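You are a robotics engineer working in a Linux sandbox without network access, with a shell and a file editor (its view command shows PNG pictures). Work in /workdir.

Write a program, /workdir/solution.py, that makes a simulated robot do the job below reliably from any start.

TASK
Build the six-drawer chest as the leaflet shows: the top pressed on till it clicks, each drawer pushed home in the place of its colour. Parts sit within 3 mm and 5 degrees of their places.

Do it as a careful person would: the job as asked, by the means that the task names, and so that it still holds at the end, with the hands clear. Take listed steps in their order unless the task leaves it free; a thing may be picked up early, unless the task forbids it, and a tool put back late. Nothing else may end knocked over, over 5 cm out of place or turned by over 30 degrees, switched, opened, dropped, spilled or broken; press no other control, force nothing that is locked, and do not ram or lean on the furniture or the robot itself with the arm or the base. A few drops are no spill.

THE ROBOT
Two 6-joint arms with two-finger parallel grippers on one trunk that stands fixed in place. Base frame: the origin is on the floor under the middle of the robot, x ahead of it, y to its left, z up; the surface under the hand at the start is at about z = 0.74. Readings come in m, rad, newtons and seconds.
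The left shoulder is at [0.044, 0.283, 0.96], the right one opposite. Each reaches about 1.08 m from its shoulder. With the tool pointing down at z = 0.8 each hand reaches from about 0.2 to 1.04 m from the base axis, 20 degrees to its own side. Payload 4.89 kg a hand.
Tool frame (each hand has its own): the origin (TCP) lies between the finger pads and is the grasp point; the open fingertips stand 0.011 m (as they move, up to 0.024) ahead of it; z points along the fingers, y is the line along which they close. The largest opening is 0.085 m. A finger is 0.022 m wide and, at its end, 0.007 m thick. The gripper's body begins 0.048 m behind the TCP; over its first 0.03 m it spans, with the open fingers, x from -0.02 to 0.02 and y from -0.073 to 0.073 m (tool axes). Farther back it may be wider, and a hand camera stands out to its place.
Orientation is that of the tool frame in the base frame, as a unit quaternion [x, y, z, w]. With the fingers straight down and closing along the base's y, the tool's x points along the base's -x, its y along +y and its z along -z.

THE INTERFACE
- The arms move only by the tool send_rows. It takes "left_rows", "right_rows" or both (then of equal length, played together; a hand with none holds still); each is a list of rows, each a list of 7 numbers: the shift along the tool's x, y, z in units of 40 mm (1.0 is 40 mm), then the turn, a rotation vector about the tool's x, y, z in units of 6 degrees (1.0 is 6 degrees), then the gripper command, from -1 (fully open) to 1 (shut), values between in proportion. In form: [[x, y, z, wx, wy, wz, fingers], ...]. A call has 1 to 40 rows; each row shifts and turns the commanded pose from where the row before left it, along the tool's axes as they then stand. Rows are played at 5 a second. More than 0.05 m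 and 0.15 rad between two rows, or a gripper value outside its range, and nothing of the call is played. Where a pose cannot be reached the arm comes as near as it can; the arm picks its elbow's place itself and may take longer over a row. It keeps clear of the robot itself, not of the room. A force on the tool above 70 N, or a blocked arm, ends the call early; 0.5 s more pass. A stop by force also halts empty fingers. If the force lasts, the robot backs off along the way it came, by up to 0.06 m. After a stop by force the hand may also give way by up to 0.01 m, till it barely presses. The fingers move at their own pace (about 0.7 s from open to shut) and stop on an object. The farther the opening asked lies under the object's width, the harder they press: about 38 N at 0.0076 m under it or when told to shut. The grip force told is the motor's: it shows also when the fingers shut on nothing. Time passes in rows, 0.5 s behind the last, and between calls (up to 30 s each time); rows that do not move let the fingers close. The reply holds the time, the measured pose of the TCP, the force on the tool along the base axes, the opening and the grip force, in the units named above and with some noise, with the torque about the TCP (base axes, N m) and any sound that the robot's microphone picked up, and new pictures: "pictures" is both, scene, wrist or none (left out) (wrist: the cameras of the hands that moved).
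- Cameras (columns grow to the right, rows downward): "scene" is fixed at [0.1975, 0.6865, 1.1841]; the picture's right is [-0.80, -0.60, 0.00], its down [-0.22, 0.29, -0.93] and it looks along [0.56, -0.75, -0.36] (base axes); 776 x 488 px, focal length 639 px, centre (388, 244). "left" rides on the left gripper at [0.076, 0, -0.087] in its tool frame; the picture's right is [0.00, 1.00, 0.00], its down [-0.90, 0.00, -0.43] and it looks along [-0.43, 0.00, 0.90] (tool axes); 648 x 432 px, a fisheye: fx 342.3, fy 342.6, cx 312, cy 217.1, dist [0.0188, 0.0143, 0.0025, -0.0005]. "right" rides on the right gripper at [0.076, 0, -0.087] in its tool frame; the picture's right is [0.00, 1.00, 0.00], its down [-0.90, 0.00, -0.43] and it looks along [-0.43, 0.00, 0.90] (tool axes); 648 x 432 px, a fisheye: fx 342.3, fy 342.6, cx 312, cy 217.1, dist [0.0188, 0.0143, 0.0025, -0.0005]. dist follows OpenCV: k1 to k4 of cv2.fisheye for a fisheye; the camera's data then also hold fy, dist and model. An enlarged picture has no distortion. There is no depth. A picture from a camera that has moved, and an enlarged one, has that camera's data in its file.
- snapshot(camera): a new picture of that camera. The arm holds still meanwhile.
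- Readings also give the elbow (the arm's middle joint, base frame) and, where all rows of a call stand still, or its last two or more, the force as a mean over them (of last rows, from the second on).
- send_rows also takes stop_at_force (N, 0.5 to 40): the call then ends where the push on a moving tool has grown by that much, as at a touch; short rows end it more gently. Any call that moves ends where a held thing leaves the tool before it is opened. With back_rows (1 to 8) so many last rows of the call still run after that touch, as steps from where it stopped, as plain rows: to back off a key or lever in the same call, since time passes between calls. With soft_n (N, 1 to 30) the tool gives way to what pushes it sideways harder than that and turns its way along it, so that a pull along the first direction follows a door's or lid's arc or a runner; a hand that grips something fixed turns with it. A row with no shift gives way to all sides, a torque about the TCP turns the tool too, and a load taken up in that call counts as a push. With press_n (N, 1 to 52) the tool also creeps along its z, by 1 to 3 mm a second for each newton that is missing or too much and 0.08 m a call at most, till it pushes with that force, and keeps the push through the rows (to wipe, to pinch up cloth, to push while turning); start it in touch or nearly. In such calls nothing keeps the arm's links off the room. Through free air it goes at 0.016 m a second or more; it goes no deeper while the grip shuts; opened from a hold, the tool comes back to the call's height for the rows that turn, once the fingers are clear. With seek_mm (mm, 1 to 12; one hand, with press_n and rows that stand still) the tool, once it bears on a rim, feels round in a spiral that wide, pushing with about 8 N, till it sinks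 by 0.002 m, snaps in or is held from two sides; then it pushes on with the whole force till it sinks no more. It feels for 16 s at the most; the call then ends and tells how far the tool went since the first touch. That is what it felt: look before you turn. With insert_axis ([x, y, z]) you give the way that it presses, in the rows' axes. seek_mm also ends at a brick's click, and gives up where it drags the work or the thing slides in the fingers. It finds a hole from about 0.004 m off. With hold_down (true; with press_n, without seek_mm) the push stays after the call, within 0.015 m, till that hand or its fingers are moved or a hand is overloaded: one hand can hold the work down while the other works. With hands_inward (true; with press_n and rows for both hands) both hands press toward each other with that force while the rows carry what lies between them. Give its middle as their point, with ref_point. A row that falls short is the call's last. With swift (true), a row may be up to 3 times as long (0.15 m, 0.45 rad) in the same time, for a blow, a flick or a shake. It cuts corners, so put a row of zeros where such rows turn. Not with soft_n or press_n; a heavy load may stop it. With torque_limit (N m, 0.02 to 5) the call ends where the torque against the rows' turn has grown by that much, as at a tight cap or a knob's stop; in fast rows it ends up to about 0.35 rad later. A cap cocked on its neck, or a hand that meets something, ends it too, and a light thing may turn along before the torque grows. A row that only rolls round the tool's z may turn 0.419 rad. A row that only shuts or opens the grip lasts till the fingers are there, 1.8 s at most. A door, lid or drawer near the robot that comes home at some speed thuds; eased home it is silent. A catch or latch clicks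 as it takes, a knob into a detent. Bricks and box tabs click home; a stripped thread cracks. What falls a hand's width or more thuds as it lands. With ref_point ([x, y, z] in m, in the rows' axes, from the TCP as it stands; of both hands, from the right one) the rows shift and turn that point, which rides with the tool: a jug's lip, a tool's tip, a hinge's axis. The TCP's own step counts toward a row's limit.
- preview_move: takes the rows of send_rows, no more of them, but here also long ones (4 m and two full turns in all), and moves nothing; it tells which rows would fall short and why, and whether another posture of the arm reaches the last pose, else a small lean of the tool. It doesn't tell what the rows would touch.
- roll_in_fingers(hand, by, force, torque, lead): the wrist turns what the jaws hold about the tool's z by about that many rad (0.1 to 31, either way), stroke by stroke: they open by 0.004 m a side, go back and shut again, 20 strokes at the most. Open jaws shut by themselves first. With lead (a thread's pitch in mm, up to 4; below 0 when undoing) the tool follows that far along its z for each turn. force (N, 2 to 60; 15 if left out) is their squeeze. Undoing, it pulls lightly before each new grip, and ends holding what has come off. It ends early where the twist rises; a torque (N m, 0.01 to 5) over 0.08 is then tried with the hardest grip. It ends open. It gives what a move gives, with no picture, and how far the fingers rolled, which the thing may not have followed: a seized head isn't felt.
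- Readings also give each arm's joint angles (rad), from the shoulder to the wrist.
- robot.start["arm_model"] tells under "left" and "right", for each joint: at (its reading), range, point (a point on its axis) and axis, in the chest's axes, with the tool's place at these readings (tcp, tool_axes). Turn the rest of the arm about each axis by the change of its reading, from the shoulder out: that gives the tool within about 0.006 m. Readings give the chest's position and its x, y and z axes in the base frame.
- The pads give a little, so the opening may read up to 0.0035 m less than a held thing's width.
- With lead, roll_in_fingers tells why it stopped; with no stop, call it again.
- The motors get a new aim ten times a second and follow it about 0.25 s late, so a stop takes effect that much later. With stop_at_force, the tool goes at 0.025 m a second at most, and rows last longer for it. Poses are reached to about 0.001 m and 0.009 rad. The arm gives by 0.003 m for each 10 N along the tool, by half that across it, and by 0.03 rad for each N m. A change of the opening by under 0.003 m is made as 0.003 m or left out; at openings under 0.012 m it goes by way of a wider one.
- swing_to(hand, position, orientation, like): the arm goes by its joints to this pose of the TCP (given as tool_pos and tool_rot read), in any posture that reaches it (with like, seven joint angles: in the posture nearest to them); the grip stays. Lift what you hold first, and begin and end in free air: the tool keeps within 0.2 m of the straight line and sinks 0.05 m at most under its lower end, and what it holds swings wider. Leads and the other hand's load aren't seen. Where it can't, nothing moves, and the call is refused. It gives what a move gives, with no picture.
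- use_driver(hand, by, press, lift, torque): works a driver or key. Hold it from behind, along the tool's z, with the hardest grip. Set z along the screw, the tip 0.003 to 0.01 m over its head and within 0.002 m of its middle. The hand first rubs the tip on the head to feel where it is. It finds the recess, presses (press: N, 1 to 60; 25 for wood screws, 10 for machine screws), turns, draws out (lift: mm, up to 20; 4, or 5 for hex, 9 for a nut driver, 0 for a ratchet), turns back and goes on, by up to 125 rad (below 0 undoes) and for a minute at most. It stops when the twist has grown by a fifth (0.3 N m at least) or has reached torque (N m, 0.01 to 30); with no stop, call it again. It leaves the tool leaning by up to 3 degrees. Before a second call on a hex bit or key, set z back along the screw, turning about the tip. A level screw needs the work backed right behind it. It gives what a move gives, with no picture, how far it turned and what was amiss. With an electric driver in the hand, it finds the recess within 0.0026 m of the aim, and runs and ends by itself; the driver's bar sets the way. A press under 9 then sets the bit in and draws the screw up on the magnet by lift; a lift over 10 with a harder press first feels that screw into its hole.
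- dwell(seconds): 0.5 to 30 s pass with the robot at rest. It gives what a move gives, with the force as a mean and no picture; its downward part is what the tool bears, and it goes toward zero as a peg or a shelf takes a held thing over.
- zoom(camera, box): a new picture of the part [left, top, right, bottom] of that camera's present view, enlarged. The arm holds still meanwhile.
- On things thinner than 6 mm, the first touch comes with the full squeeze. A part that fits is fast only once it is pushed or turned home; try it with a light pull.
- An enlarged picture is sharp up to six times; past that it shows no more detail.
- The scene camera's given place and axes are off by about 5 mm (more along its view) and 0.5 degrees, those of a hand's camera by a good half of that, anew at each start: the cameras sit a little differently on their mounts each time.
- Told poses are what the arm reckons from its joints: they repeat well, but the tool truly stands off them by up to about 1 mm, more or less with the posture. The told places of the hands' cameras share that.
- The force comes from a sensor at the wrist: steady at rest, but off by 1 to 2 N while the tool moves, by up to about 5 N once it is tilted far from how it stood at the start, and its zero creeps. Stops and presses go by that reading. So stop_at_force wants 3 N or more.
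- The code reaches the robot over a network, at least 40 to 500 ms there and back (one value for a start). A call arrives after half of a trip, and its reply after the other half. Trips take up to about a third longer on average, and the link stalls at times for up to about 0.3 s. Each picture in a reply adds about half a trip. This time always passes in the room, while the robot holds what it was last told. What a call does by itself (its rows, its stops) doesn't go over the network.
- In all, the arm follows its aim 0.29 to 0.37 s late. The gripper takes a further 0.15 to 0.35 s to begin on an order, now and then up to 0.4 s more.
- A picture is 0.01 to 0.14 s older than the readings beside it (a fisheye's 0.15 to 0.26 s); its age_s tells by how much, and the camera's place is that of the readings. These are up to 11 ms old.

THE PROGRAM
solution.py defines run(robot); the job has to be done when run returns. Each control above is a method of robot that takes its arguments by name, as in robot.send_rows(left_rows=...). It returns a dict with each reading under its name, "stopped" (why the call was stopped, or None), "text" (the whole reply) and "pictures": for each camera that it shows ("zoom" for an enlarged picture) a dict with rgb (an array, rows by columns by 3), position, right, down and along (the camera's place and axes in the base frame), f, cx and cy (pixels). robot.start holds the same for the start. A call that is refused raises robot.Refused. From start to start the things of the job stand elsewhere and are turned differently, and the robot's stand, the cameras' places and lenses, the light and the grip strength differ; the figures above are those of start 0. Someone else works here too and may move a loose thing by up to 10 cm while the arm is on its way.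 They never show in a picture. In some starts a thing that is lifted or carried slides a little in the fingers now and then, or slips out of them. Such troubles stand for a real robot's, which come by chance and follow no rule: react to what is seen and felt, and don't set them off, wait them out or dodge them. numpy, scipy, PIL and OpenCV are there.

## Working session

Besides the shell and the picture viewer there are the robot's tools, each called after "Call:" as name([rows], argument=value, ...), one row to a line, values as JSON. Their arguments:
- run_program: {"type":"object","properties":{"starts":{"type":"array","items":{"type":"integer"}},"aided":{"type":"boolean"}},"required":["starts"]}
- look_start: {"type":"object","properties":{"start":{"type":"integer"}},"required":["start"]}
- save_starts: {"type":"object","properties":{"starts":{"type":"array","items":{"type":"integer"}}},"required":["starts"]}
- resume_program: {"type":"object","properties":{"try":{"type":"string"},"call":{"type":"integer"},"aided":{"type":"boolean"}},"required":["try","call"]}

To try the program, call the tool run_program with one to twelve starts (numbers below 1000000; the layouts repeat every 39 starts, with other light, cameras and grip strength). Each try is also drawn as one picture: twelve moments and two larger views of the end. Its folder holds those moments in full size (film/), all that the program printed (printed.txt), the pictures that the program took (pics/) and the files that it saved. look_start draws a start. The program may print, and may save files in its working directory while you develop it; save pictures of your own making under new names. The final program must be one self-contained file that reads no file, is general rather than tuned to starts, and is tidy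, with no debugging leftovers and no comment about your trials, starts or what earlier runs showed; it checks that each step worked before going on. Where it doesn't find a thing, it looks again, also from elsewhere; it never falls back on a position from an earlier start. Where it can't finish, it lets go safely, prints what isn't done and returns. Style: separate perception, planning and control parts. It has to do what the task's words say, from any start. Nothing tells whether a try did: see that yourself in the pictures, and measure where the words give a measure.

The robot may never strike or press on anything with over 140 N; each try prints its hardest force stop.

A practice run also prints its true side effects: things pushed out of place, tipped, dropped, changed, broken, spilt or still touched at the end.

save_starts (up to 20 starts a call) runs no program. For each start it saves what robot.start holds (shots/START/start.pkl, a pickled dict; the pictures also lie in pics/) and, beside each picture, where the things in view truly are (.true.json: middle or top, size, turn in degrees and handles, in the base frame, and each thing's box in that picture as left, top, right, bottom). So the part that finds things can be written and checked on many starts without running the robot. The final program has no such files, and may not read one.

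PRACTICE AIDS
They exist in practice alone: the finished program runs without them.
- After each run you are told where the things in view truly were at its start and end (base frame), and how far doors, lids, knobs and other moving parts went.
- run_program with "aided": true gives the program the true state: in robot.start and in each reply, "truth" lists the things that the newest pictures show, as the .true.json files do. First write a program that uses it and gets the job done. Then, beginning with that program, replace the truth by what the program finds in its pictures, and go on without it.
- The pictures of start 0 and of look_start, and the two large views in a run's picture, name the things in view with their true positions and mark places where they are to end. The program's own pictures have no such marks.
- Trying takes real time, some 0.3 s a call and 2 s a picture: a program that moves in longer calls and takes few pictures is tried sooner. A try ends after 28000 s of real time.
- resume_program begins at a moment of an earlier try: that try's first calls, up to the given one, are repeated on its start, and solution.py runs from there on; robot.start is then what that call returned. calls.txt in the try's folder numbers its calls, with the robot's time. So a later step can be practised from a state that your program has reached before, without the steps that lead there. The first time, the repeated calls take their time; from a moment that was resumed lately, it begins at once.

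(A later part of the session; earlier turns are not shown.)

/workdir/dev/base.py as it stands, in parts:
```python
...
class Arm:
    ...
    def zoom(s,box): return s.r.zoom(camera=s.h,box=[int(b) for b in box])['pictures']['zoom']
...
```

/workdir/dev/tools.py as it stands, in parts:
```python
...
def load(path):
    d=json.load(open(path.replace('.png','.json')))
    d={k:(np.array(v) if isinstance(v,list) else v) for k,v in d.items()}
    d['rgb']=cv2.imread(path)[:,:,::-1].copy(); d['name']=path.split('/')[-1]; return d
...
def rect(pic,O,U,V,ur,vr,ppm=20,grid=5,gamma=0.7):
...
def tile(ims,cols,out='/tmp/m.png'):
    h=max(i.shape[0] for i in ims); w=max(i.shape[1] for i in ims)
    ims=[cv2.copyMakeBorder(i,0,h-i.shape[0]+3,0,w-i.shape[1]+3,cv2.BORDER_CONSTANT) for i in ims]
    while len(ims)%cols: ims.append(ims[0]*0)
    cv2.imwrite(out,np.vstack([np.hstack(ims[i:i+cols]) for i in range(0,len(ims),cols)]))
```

Call:
run_program(starts=[0,1,3,5], aided=true)

```text
start 0: the program ran to its end; ended at 18 s after 18 calls; force stops 0; side effects: none; picture: runs/007_start0/film.png
truly, at the start (base frame, m): ribbed upright middle [0.85, 0.09, 0.811], turned -90.0 degrees; ribbed upright middle [0.85, 0.152, 0.811], turned -90.0 degrees; ribbed upright middle [0.85, 0.214, 0.811], turned -90.0 degrees; back sheet middle [0.83, 0.291, 0.811], turned 0.0 degrees; chest shelf middle [0.672, 0.052, 0.763], turned -90.0 degrees; chest shelf middle [0.672, 0.138, 0.763], turned -90.0 degrees; chest shelf middle [0.672, 0.224, 0.763], turned -90.0 degrees; chest shelf middle [0.672, 0.31, 0.763], turned -90.0 degrees; small yellow drawer middle [0.849, -0.312, 0.77], turned -90.0 degrees; small blue drawer middle [0.679, -0.22, 0.77], turned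 -90.0 degrees; small blue drawer middle [0.644, -0.493, 0.77], turned -84.0 degrees; small red drawer middle [0.849, -0.22, 0.77], turned -90.0 degrees; small red drawer middle [0.679, -0.404, 0.77], turned -90.0 degrees; small yellow drawer middle [0.679, -0.312, 0.77], turned -90.0 degrees; chest top middle [0.661, -0.07, 0.77], turned -90.0 degrees; chest frame middle [0.816, -0.07, 0.821], turned -90.0 degrees
truly, at the end (base frame, m): ribbed upright middle [0.85, 0.09, 0.811], turned -90.0 degrees; ribbed upright middle [0.85, 0.152, 0.811], turned -90.0 degrees; ribbed upright middle [0.85, 0.214, 0.811], turned -90.0 degrees; back sheet middle [0.83, 0.291, 0.811], turned 0.0 degrees; chest shelf middle [0.672, 0.052, 0.763], turned -90.0 degrees; chest shelf middle [0.672, 0.138, 0.763], turned -90.0 degrees; chest shelf middle [0.672, 0.224, 0.763], turned -90.0 degrees; chest shelf middle [0.672, 0.31, 0.763], turned -90.0 degrees; small yellow drawer middle [0.849, -0.312, 0.77], turned -90.0 degrees; small blue drawer middle [0.679, -0.22, 0.77], turned -90.0 degrees; small blue drawer middle [0.644, -0.493, 0.77], turned -84.0 degrees; small red drawer middle [0.849, -0.22, 0.77], turned -90.0 degrees; small red drawer middle [0.679, -0.404, 0.77], turned -90.0 degrees; small yellow drawer middle [0.679, -0.312, 0.77], turned -90.0 degrees; chest top middle [0.661, -0.07, 0.77], turned -90.0 degrees; chest kit board middle [0.755, -0.07, 0.758], turned -90.0 degrees
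right at [ 0.6001 -0.15    0.9992] err [ 0.1  0.  -0.8] [-0.08  0.08  0.  ] f [-0.7  0.   0.2] gap 0.0852 q [0.241, 0.283, 0.0, 1.618, 1.899, 1.573, -1.33]
left at [0.5997 0.1556 1.1254] err [-0.3  0.2 -0.1] [-0.27 -0.18  0.01] f [0.  0.6 0.2] gap 0.0852 q [-0.15, 0.124, 0.0, 1.737, 1.611, 0.538, -1.862]
right at [ 0.6001 -0.1502  0.9993] err [ 0.  -0.2  0.1] [ 0.   -0.   -0.08] f [-0.4 -0.5  0.1] gap 0.0852 q [0.239, 0.281, 0.0, 1.618, 1.899, 1.571, -1.328]
right at [ 0.6001 -0.1502  0.9994] err [0.  0.  0.1] [0. 0. 0.] f [-0.2 -0.3  0. ] gap 0.0593 q [0.239, 0.281, 0.0, 1.618, 1.899, 1.571, -1.328]
right at [ 0.6001 -0.1501  0.9994] err [0.  0.1 0. ] [0. 0. 0.] f [-0.3 -0.3  0.4] gap 0.0211 q [0.239, 0.281, 0.0, 1.618, 1.899, 1.571, -1.328]
right at [ 0.6001 -0.1502  0.9994] err [ 0.  -0.1  0. ] [0. 0. 0.] f [-0.2 -0.5  0.2] gap 0.0 q [0.239, 0.281, 0.0, 1.618, 1.899, 1.571, -1.328]
right at [ 0.6001 -0.1502  0.9993] err [ 0.   0.  -0.1] [0.   0.11 0.11] f [-0.5 -0.1  0.1] gap 0.0209 q [0.239, 0.281, 0.0, 1.618, 1.899, 1.571, 0.237]

start 1: the program ran to its end; ended at 24 s after 18 calls; force stops 0; side effects: none; picture: runs/007_start1/film.png
truly, at the start (base frame, m): ribbed upright middle [0.9, 0.04, 0.811], turned -90.0 degrees; ribbed upright middle [0.9, 0.102, 0.811], turned -90.0 degrees; ribbed upright middle [0.9, 0.164, 0.811], turned -90.0 degrees; back sheet middle [0.88, 0.241, 0.811], turned 0.0 degrees; chest shelf middle [0.722, 0.002, 0.763], turned -90.0 degrees; chest shelf middle [0.722, 0.088, 0.763], turned -90.0 degrees; chest shelf middle [0.722, 0.174, 0.763], turned -90.0 degrees; chest shelf middle [0.722, 0.26, 0.763], turned -90.0 degrees; small yellow drawer middle [0.899, -0.362, 0.77], turned -90.0 degrees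; small blue drawer middle [0.687, -0.287, 0.77], turned 90.0 degrees; small blue drawer middle [0.894, -0.494, 0.77], turned -96.0 degrees; small red drawer middle [0.899, -0.27, 0.77], turned -90.0 degrees; small red drawer middle [0.684, -0.489, 0.77], turned 53.0 degrees; small yellow drawer middle [0.729, -0.362, 0.77], turned -90.0 degrees; chest top middle [0.676, -0.14, 0.77], turned 100.0 degrees; chest kit board middle [0.805, -0.12, 0.758], turned -90.0 degrees
truly, at the end (base frame, m): ribbed upright middle [0.9, 0.04, 0.811], turned -90.0 degrees; ribbed upright middle [0.9, 0.102, 0.811], turned -90.0 degrees; ribbed upright middle [0.9, 0.164, 0.811], turned -90.0 degrees; back sheet middle [0.88, 0.241, 0.811], turned 0.0 degrees; chest shelf middle [0.722, 0.002, 0.763], turned -90.0 degrees; chest shelf middle [0.722, 0.088, 0.763], turned -90.0 degrees; chest shelf middle [0.722, 0.174, 0.763], turned -90.0 degrees; chest shelf middle [0.722, 0.26, 0.763], turned -90.0 degrees; small yellow drawer middle [0.899, -0.362, 0.77], turned -90.0 degrees; small blue drawer middle [0.687, -0.287, 0.77], turned 90.0 degrees; small blue drawer middle [0.894, -0.494, 0.77], turned -96.0 degrees; small red drawer middle [0.899, -0.27, 0.77], turned -90.0 degrees; small red drawer middle [0.684, -0.489, 0.77], turned 53.0 degrees; small yellow drawer middle [0.729, -0.362, 0.77], turned -90.0 degrees; chest top middle [0.676, -0.14, 0.77], turned 100.0 degrees; chest kit board middle [0.805, -0.12, 0.758], turned -90.0 degrees
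right at [ 0.5998 -0.1496  0.9992] err [-0.2  0.4 -0.8] [0.   0.16 0.08] f [-0.5  0.4  0.5] gap 0.0851 q [0.241, 0.283, 0.0, 1.616, 1.897, 1.571, -1.332]
left at [0.6003 0.1549 1.1256] err [ 0.3 -0.5  0.1] [-0.09 -0.   -0.  ] f [ 2.5 -0.2  1.4] gap 0.0851 q [-0.148, 0.126, 0.0, 1.731, 1.607, 0.541, -1.859]
right at [ 0.5999 -0.1498  0.9993] err [ 0.1 -0.2  0.1] [ 0.08 -0.08 -0.08] f [-0.1  0.4  0.2] gap 0.0851 q [0.239, 0.281, 0.0, 1.618, 1.897, 1.569, -1.33]
right at [ 0.5999 -0.1498  0.9993] err [0. 0. 0.] [0. 0. 0.] f [-0.3  0.6  0.1] gap 0.0592 q [0.239, 0.281, 0.0, 1.618, 1.897, 1.569, -1.33]
right at [ 0.5999 -0.1498  0.9993] err [0. 0. 0.] [0. 0. 0.] f [-0.4  0.2  0. ] gap 0.0211 q [0.239, 0.281, 0.0, 1.618, 1.897, 1.569, -1.33]
right at [ 0.5999 -0.1498  0.9993] err [0. 0. 0.] [0. 0. 0.] f [-0.5  0.4  0.1] gap 0.0 q [0.239, 0.281, 0.0, 1.618, 1.897, 1.569, -1.33]
right at [ 0.5999 -0.1499  0.9992] err [ 0.  -0.1 -0.1] [0. 0. 0.] f [ 0.  -0.1 -0.1] gap 0.0208 q [0.239, 0.281, 0.0, 1.621, 1.902, 1.571, 0.241]

start 3: the program ran to its end; ended at 20 s after 18 calls; force stops 0; side effects: none; picture: runs/007_start3/film.png
truly, at the start (base frame, m): ribbed upright middle [0.9, 0.14, 0.811], turned -90.0 degrees; ribbed upright middle [0.9, 0.202, 0.811], turned -90.0 degrees; ribbed upright middle [0.9, 0.264, 0.811], turned -90.0 degrees; back sheet middle [0.88, 0.341, 0.811], turned 0.0 degrees; chest shelf middle [0.722, 0.102, 0.763], turned -90.0 degrees; chest shelf middle [0.722, 0.188, 0.763], turned -90.0 degrees; chest shelf middle [0.722, 0.274, 0.763], turned -90.0 degrees; chest shelf middle [0.722, 0.36, 0.763], turned -90.0 degrees; small yellow drawer middle [0.899, -0.262, 0.77], turned -90.0 degrees; small blue drawer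 middle [0.729, -0.17, 0.77], turned -90.0 degrees; small blue drawer middle [0.921, -0.379, 0.77], turned -147.0 degrees; small red drawer middle [0.899, -0.17, 0.77], turned -90.0 degrees; small red drawer middle [0.699, -0.376, 0.77], turned 174.0 degrees; small yellow drawer middle [0.697, -0.257, 0.77], turned -90.0 degrees; chest top middle [0.711, -0.02, 0.77], turned -90.0 degrees; chest kit board middle [0.805, -0.02, 0.758], turned -90.0 degrees
truly, at the end (base frame, m): ribbed upright middle [0.9, 0.14, 0.811], turned -90.0 degrees; ribbed upright middle [0.9, 0.202, 0.811], turned -90.0 degrees; ribbed upright middle [0.9, 0.264, 0.811], turned -90.0 degrees; back sheet middle [0.88, 0.341, 0.811], turned 0.0 degrees; chest shelf middle [0.722, 0.102, 0.763], turned -90.0 degrees; chest shelf middle [0.722, 0.188, 0.763], turned -90.0 degrees; chest shelf middle [0.722, 0.274, 0.763], turned -90.0 degrees; chest shelf middle [0.722, 0.36, 0.763], turned -90.0 degrees; small yellow drawer middle [0.899, -0.262, 0.77], turned -90.0 degrees; small blue drawer middle [0.729, -0.17, 0.77], turned -90.0 degrees; small blue drawer middle [0.921, -0.379, 0.77], turned -147.0 degrees; small red drawer middle [0.899, -0.17, 0.77], turned -90.0 degrees; small red drawer middle [0.699, -0.376, 0.77], turned 174.0 degrees; small yellow drawer middle [0.697, -0.257, 0.77], turned -90.0 degrees; chest top middle [0.711, -0.02, 0.77], turned -90.0 degrees; chest kit board middle [0.805, -0.02, 0.758], turned -90.0 degrees
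right at [ 0.5999 -0.1496  1.    ] err [-0.1  0.4  0. ] [0.08 0.08 0.08] f [ 0.3  0.6 -0.2] gap 0.0853 q [0.241, 0.281, 0.0, 1.616, 1.897, 1.569, -1.332]
left at [0.6004 0.1555 1.1253] err [ 0.4  0.1 -0.2] [-0.05 -0.16  0.37] f [-0.7  0.4  1. ] gap 0.0853 q [-0.148, 0.122, 0.0, 1.738, 1.62, 0.538, -1.852]
right at [ 0.5998 -0.1497  1.0001] err [-0.1 -0.1  0.1] [ 0.08 -0.08 -0.08] f [-0.1  0.4  0.3] gap 0.0853 q [0.241, 0.281, 0.0, 1.618, 1.899, 1.569, -1.33]
right at [ 0.5998 -0.1497  1.0001] err [0. 0. 0.] [0. 0. 0.] f [-0.5  0.7  0.3] gap 0.0592 q [0.241, 0.281, 0.0, 1.618, 1.899, 1.569, -1.33]
right at [ 0.5998 -0.1497  1.0001] err [0. 0. 0.] [0. 0. 0.] f [-0.3  0.7  0.4] gap 0.0211 q [0.241, 0.281, 0.0, 1.618, 1.899, 1.569, -1.33]
right at [ 0.5998 -0.1497  1.0001] err [0. 0. 0.] [0. 0. 0.] f [-0.5  0.6  0.3] gap 0.0 q [0.241, 0.281, 0.0, 1.618, 1.899, 1.569, -1.33]
right at [ 0.5999 -0.1498  1.    ] err [ 0.1 -0.1 -0.1] [ 0.   -0.11  0.23] f [ 0.1 -0.1  0.4] gap 0.0209 q [0.241, 0.279, 0.0, 1.62, 1.901, 1.571, 0.237]

start 5: the program ran to its end; ended at 20 s after 18 calls; force stops 0; side effects: none; picture: runs/007_start5/film.png
truly, at the start (base frame, m): ribbed upright middle [0.9, 0.14, 0.811], turned -90.0 degrees; ribbed upright middle [0.9, 0.202, 0.811], turned -90.0 degrees; ribbed upright middle [0.9, 0.264, 0.811], turned -90.0 degrees; back sheet middle [0.88, 0.341, 0.811], turned 0.0 degrees; chest shelf middle [0.722, 0.102, 0.763], turned -90.0 degrees; chest shelf middle [0.722, 0.188, 0.763], turned -90.0 degrees; chest shelf middle [0.722, 0.274, 0.763], turned -90.0 degrees; chest shelf middle [0.722, 0.36, 0.763], turned -90.0 degrees; small yellow drawer middle [0.899, -0.262, 0.77], turned -90.0 degrees; small blue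 drawer middle [0.729, -0.17, 0.77], turned -90.0 degrees; small blue drawer middle [0.947, -0.408, 0.77], turned -8.0 degrees; small red drawer middle [0.875, -0.174, 0.77], turned 86.0 degrees; small red drawer middle [0.719, -0.407, 0.77], turned -23.0 degrees; small yellow drawer middle [0.693, -0.27, 0.77], turned 85.0 degrees; chest top middle [0.711, -0.02, 0.77], turned -90.0 degrees; chest kit board middle [0.805, -0.02, 0.758], turned -90.0 degrees
truly, at the end (base frame, m): ribbed upright middle [0.9, 0.14, 0.811], turned -90.0 degrees; ribbed upright middle [0.9, 0.202, 0.811], turned -90.0 degrees; ribbed upright middle [0.9, 0.264, 0.811], turned -90.0 degrees; back sheet middle [0.88, 0.341, 0.811], turned 0.0 degrees; chest shelf middle [0.722, 0.102, 0.763], turned -90.0 degrees; chest shelf middle [0.722, 0.188, 0.763], turned -90.0 degrees; chest shelf middle [0.722, 0.274, 0.763], turned -90.0 degrees; chest shelf middle [0.722, 0.36, 0.763], turned -90.0 degrees; small yellow drawer middle [0.899, -0.262, 0.77], turned -90.0 degrees; small blue drawer middle [0.729, -0.17, 0.77], turned -90.0 degrees; small blue drawer middle [0.947, -0.408, 0.77], turned -8.0 degrees; small red drawer middle [0.875, -0.174, 0.77], turned 86.0 degrees; small red drawer middle [0.719, -0.407, 0.77], turned -23.0 degrees; small yellow drawer middle [0.693, -0.27, 0.77], turned 85.0 degrees; chest top middle [0.711, -0.02, 0.77], turned -90.0 degrees; chest kit board middle [0.805, -0.02, 0.758], turned -90.0 degrees
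right at [ 0.5999 -0.1504  0.9997] err [-0.1 -0.4 -0.3] [-0.16  0.    0.16] f [0.  0.  0.2] gap 0.0851 q [0.241, 0.281, 0.0, 1.618, 1.899, 1.574, -1.333]
left at [0.5998 0.1556 1.1261] err [-0.2  0.2  0.6] [ 0.09 -0.08  0.51] f [ 0.8  2.6 -0.1] gap 0.0851 q [-0.148, 0.12, 0.0, 1.738, 1.623, 0.543, -1.845]
right at [ 0.6    -0.1504  0.9998] err [0.1 0.  0.1] [-0.08 -0.08 -0.08] f [0.3 0.2 0.2] gap 0.0851 q [0.241, 0.281, 0.0, 1.62, 1.901, 1.574, -1.332]
right at [ 0.6    -0.1504  0.9997] err [ 0.   0.  -0.1] [0. 0. 0.] f [0.1 0.2 0.1] gap 0.0591 q [0.241, 0.281, 0.0, 1.62, 1.901, 1.574, -1.332]
right at [ 0.6    -0.1504  0.9997] err [0. 0. 0.] [0. 0. 0.] f [0.1 0.1 0. ] gap 0.0213 q [0.241, 0.281, 0.0, 1.62, 1.901, 1.574, -1.332]
right at [ 0.6    -0.1504  0.9998] err [0.  0.  0.1] [0. 0. 0.] f [ 0.3 -0.1  0.2] gap 0.0 q [0.241, 0.281, 0.0, 1.62, 1.901, 1.574, -1.332]
right at [ 0.6004 -0.1499  0.9996] err [ 0.4  0.5 -0.2] [ 0.   -0.11 -0.23] f [ 0.2  0.2 -0.3] gap 0.0207 q [0.241, 0.281, 0.0, 1.62, 1.902, 1.571, 0.244]
```

```bash
cd /workdir; ls -ld --time-style=full-iso runs/* | tail -4; D=$(ls -d runs/*start0 | tail -1); cat $D/printed.txt; cat > /tmp/a.py <<EOF
import sys; sys.path.insert(0,'/workdir/dev')
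from tools import *
fs=sorted(glob.glob('$D/pics/*zoom.png'))
ims=[rect(load(f),[0.6,-0.15,1.0],[1,0,0],[0,0,1],(-90,90),(-40,130),ppm=3,grid=10,gamma=0.45) for f in fs[:4]]
ims.append(rect(load(fs[4]),[0.6,-0.15,1.0],[1,0,0],[0,0,1],(-130,60),(-40,180),ppm=2.4,grid=10,gamma=0.45))
tile(ims,3)
EOF
python3 /tmp/a.py
```

```text
drwxr-xr-x 4 agent agent 4096 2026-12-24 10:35:57.282191864 +0000 runs/007_start0
drwxr-xr-x 4 agent agent 4096 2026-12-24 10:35:58.670191801 +0000 runs/007_start1
drwxr-xr-x 4 agent agent 4096 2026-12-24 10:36:00.054191739 +0000 runs/007_start3
drwxr-xr-x 4 agent agent 4096 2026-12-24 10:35:55.802191930 +0000 runs/007_start5
right at [ 0.6001 -0.15    0.9992] err [ 0.1  0.  -0.8] [-0.08  0.08  0.  ] f [-0.7  0.   0.2] gap 0.0852 q [0.241, 0.283, 0.0, 1.618, 1.899, 1.573, -1.33]
left at [0.5997 0.1556 1.1254] err [-0.3  0.2 -0.1] [-0.27 -0.18  0.01] f [0.  0.6 0.2] gap 0.0852 q [-0.15, 0.124, 0.0, 1.737, 1.611, 0.538, -1.862]
right at [ 0.6001 -0.1502  0.9993] err [ 0.  -0.2  0.1] [ 0.   -0.   -0.08] f [-0.4 -0.5  0.1] gap 0.0852 q [0.239, 0.281, 0.0, 1.618, 1.899, 1.571, -1.328]
right at [ 0.6001 -0.1502  0.9994] err [0.  0.  0.1] [0. 0. 0.] f [-0.2 -0.3  0. ] gap 0.0593 q [0.239, 0.281, 0.0, 1.618, 1.899, 1.571, -1.328]
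right at [ 0.6001 -0.1501  0.9994] err [0.  0.1 0. ] [0. 0. 0.] f [-0.3 -0.3  0.4] gap 0.0211 q [0.239, 0.281, 0.0, 1.618, 1.899, 1.571, -1.328]
right at [ 0.6001 -0.1502  0.9994] err [ 0.  -0.1  0. ] [0. 0. 0.] f [-0.2 -0.5  0.2] gap 0.0 q [0.239, 0.281, 0.0, 1.618, 1.899, 1.571, -1.328]
right at [ 0.6001 -0.1502  0.9993] err [ 0.   0.  -0.1] [0.   0.11 0.11] f [-0.5 -0.1  0.1] gap 0.0209 q [0.239, 0.281, 0.0, 1.618, 1.899, 1.571, 0.237]
```

View /tmp/m.png

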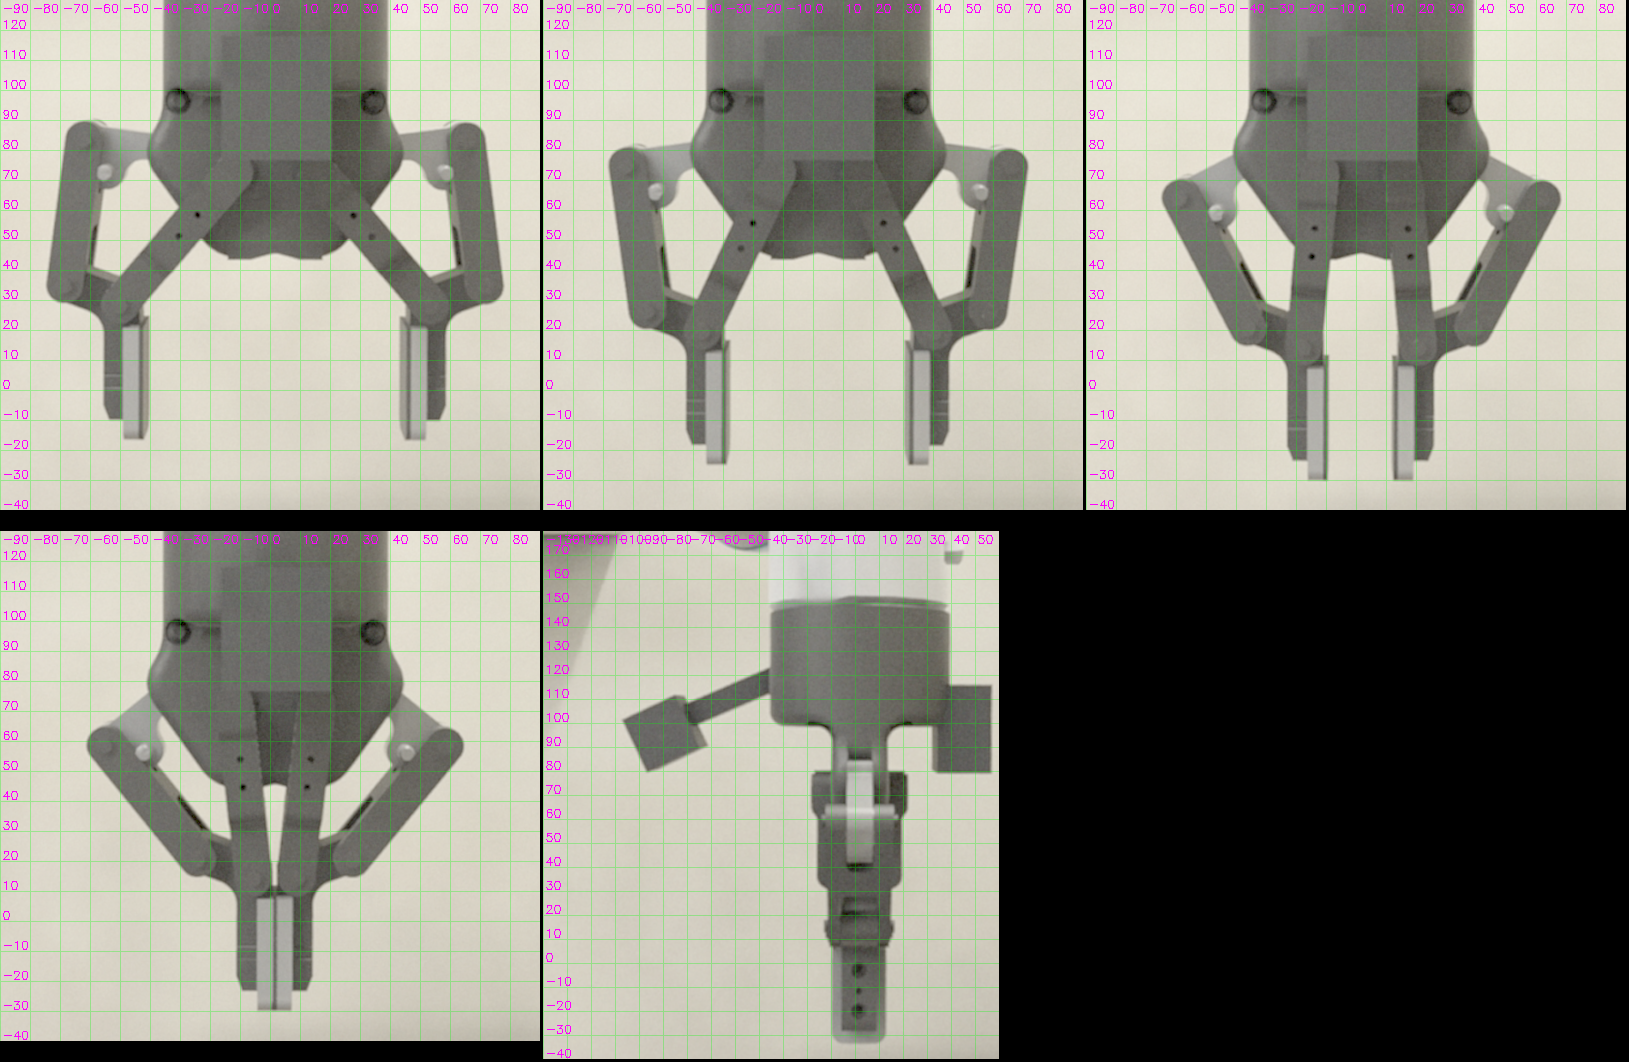

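```bash
cd /workdir && ls && ls dev && cat dev/base.py
```

```text
dev
pics
runs
shots
solution.py
start0
base.py
e1.py
e2.py
e3.py
e4.py
e5.py
g_frame.py
g_parts.py
g_parts2.py
geofit.py
kin.py
mont.py
tools.py
import numpy as np, cv2
from scipy.spatial.transform import Rotation as Rot
DOWN = np.array([[-1.,0,0],[0,1,0],[0,0,-1]])
def rz(d): return Rot.from_euler('z',d,degrees=True).as_matrix()
def ry(d): return Rot.from_euler('y',d,degrees=True).as_matrix()
def rx(d): return Rot.from_euler('x',d,degrees=True).as_matrix()
def ori(yaw=0,pitch=0,roll=0):
    "pitch>0: fingers lean forward (+x)"
    return rz(yaw)@rx(roll)@ry(-pitch)@DOWN
class Arm:
    def __init__(s,robot,hand):
        s.r=robot; s.h=hand; s.g=-1; s.upd(robot.start)
    def upd(s,rep):
        s.rep=rep
        s.p=np.array(rep[s.h+'_tool_pos']); s.R=Rot.from_quat(rep[s.h+'_tool_rot']).as_matrix()
        s.f=np.array(rep[s.h+'_ft_force']); s.gap=rep[s.h+'_finger_gap']
    def rows(s,p,R,g,step=0.04,astep=0.12,p0=None,R0=None):
        p0=s.p if p0 is None else p0; R0=s.R if R0 is None else R0
        rv=Rot.from_matrix(R0.T@R).as_rotvec(); d=np.array(p)-p0
        n=max(1,int(np.ceil(max(np.linalg.norm(d)/step,np.linalg.norm(rv)/astep))))
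        out=[]
        for i in range(n):
            Ri=R0@Rot.from_rotvec(rv*i/n).as_matrix()
            out.append([*(Ri.T@d/n/0.04),*(np.degrees(rv/n)/6),g])
        return [[float(v) for v in r] for r in out]
    def go(s,p=None,R=None,g=None,step=0.04,astep=0.12,still=0,**kw):
        p=s.p if p is None else np.array(p,float); R=s.R if R is None else R
        if g is not None: s.g=g
        rows=s.rows(p,R,s.g,step,astep)+[[0,0,0,0,0,0,s.g]]*still
        for i in range(0,len(rows),40):
            rep=s.r.send_rows(**{s.h+'_rows':rows[i:i+40]},pictures='none',**kw); s.upd(rep)
            if rep['stopped']: print('STOP',rep['stopped']); break
        print(s.h,'at',s.p.round(4),'err',((s.p-p)*1000).round(1),np.degrees(Rot.from_matrix(s.R@R.T).as_rotvec()).round(2),'f',s.f,'gap',s.gap,'q',rep[s.h+'_joint angles'])
        return rep
    def look(s,target,R,dist,**kw):
        cam=np.array([0.076,0,-0.087]); al=np.array([-0.43,0,0.903])
        return s.go(np.array(target)-R@(cam+al*dist),R,**kw)
    def snap(s): return s.r.snapshot(camera=s.h)['pictures'][s.h]
    def zoom(s,box): return s.r.zoom(camera=s.h,box=[int(b) for b in box])['pictures']['zoom']
    def zat(s,P,w=160):
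        pic=s.snap(); u,v=project(pic,np.array([P]))[0]
        return s.zoom([u-w/2,v-w/3,u+w/2,v+w/3])
def project(pic,P):
    M=np.array([pic['right'],pic['down'],pic['along']]); q=(np.asarray(P)-pic['position'])@M.T
    if pic.get('model')=='fisheye':
        r=np.hypot(q[:,0],q[:,1])+1e-12; t=np.arctan2(r,q[:,2]); k=pic['dist']
        td=t*(1+k[0]*t**2+k[1]*t**4+k[2]*t**6+k[3]*t**8)
        return np.c_[pic['f']*td*q[:,0]/r+pic['cx'],pic['fy']*td*q[:,1]/r+pic['cy']]
    return np.c_[pic['f']*q[:,0]/q[:,2]+pic['cx'],pic['f']*q[:,1]/q[:,2]+pic['cy']]
def zbox(pic,P,w):
    u,v=project(pic,np.array([P]))[0]; return [u-w/2,v-w/2,u+w/2,v+w/2]
def zs(A,pts):
    pic=A.snap()
    for P,w in pts:
        try: A.zoom(zbox(pic,P,w))
        except Exception as e: print('zoom',e)
```

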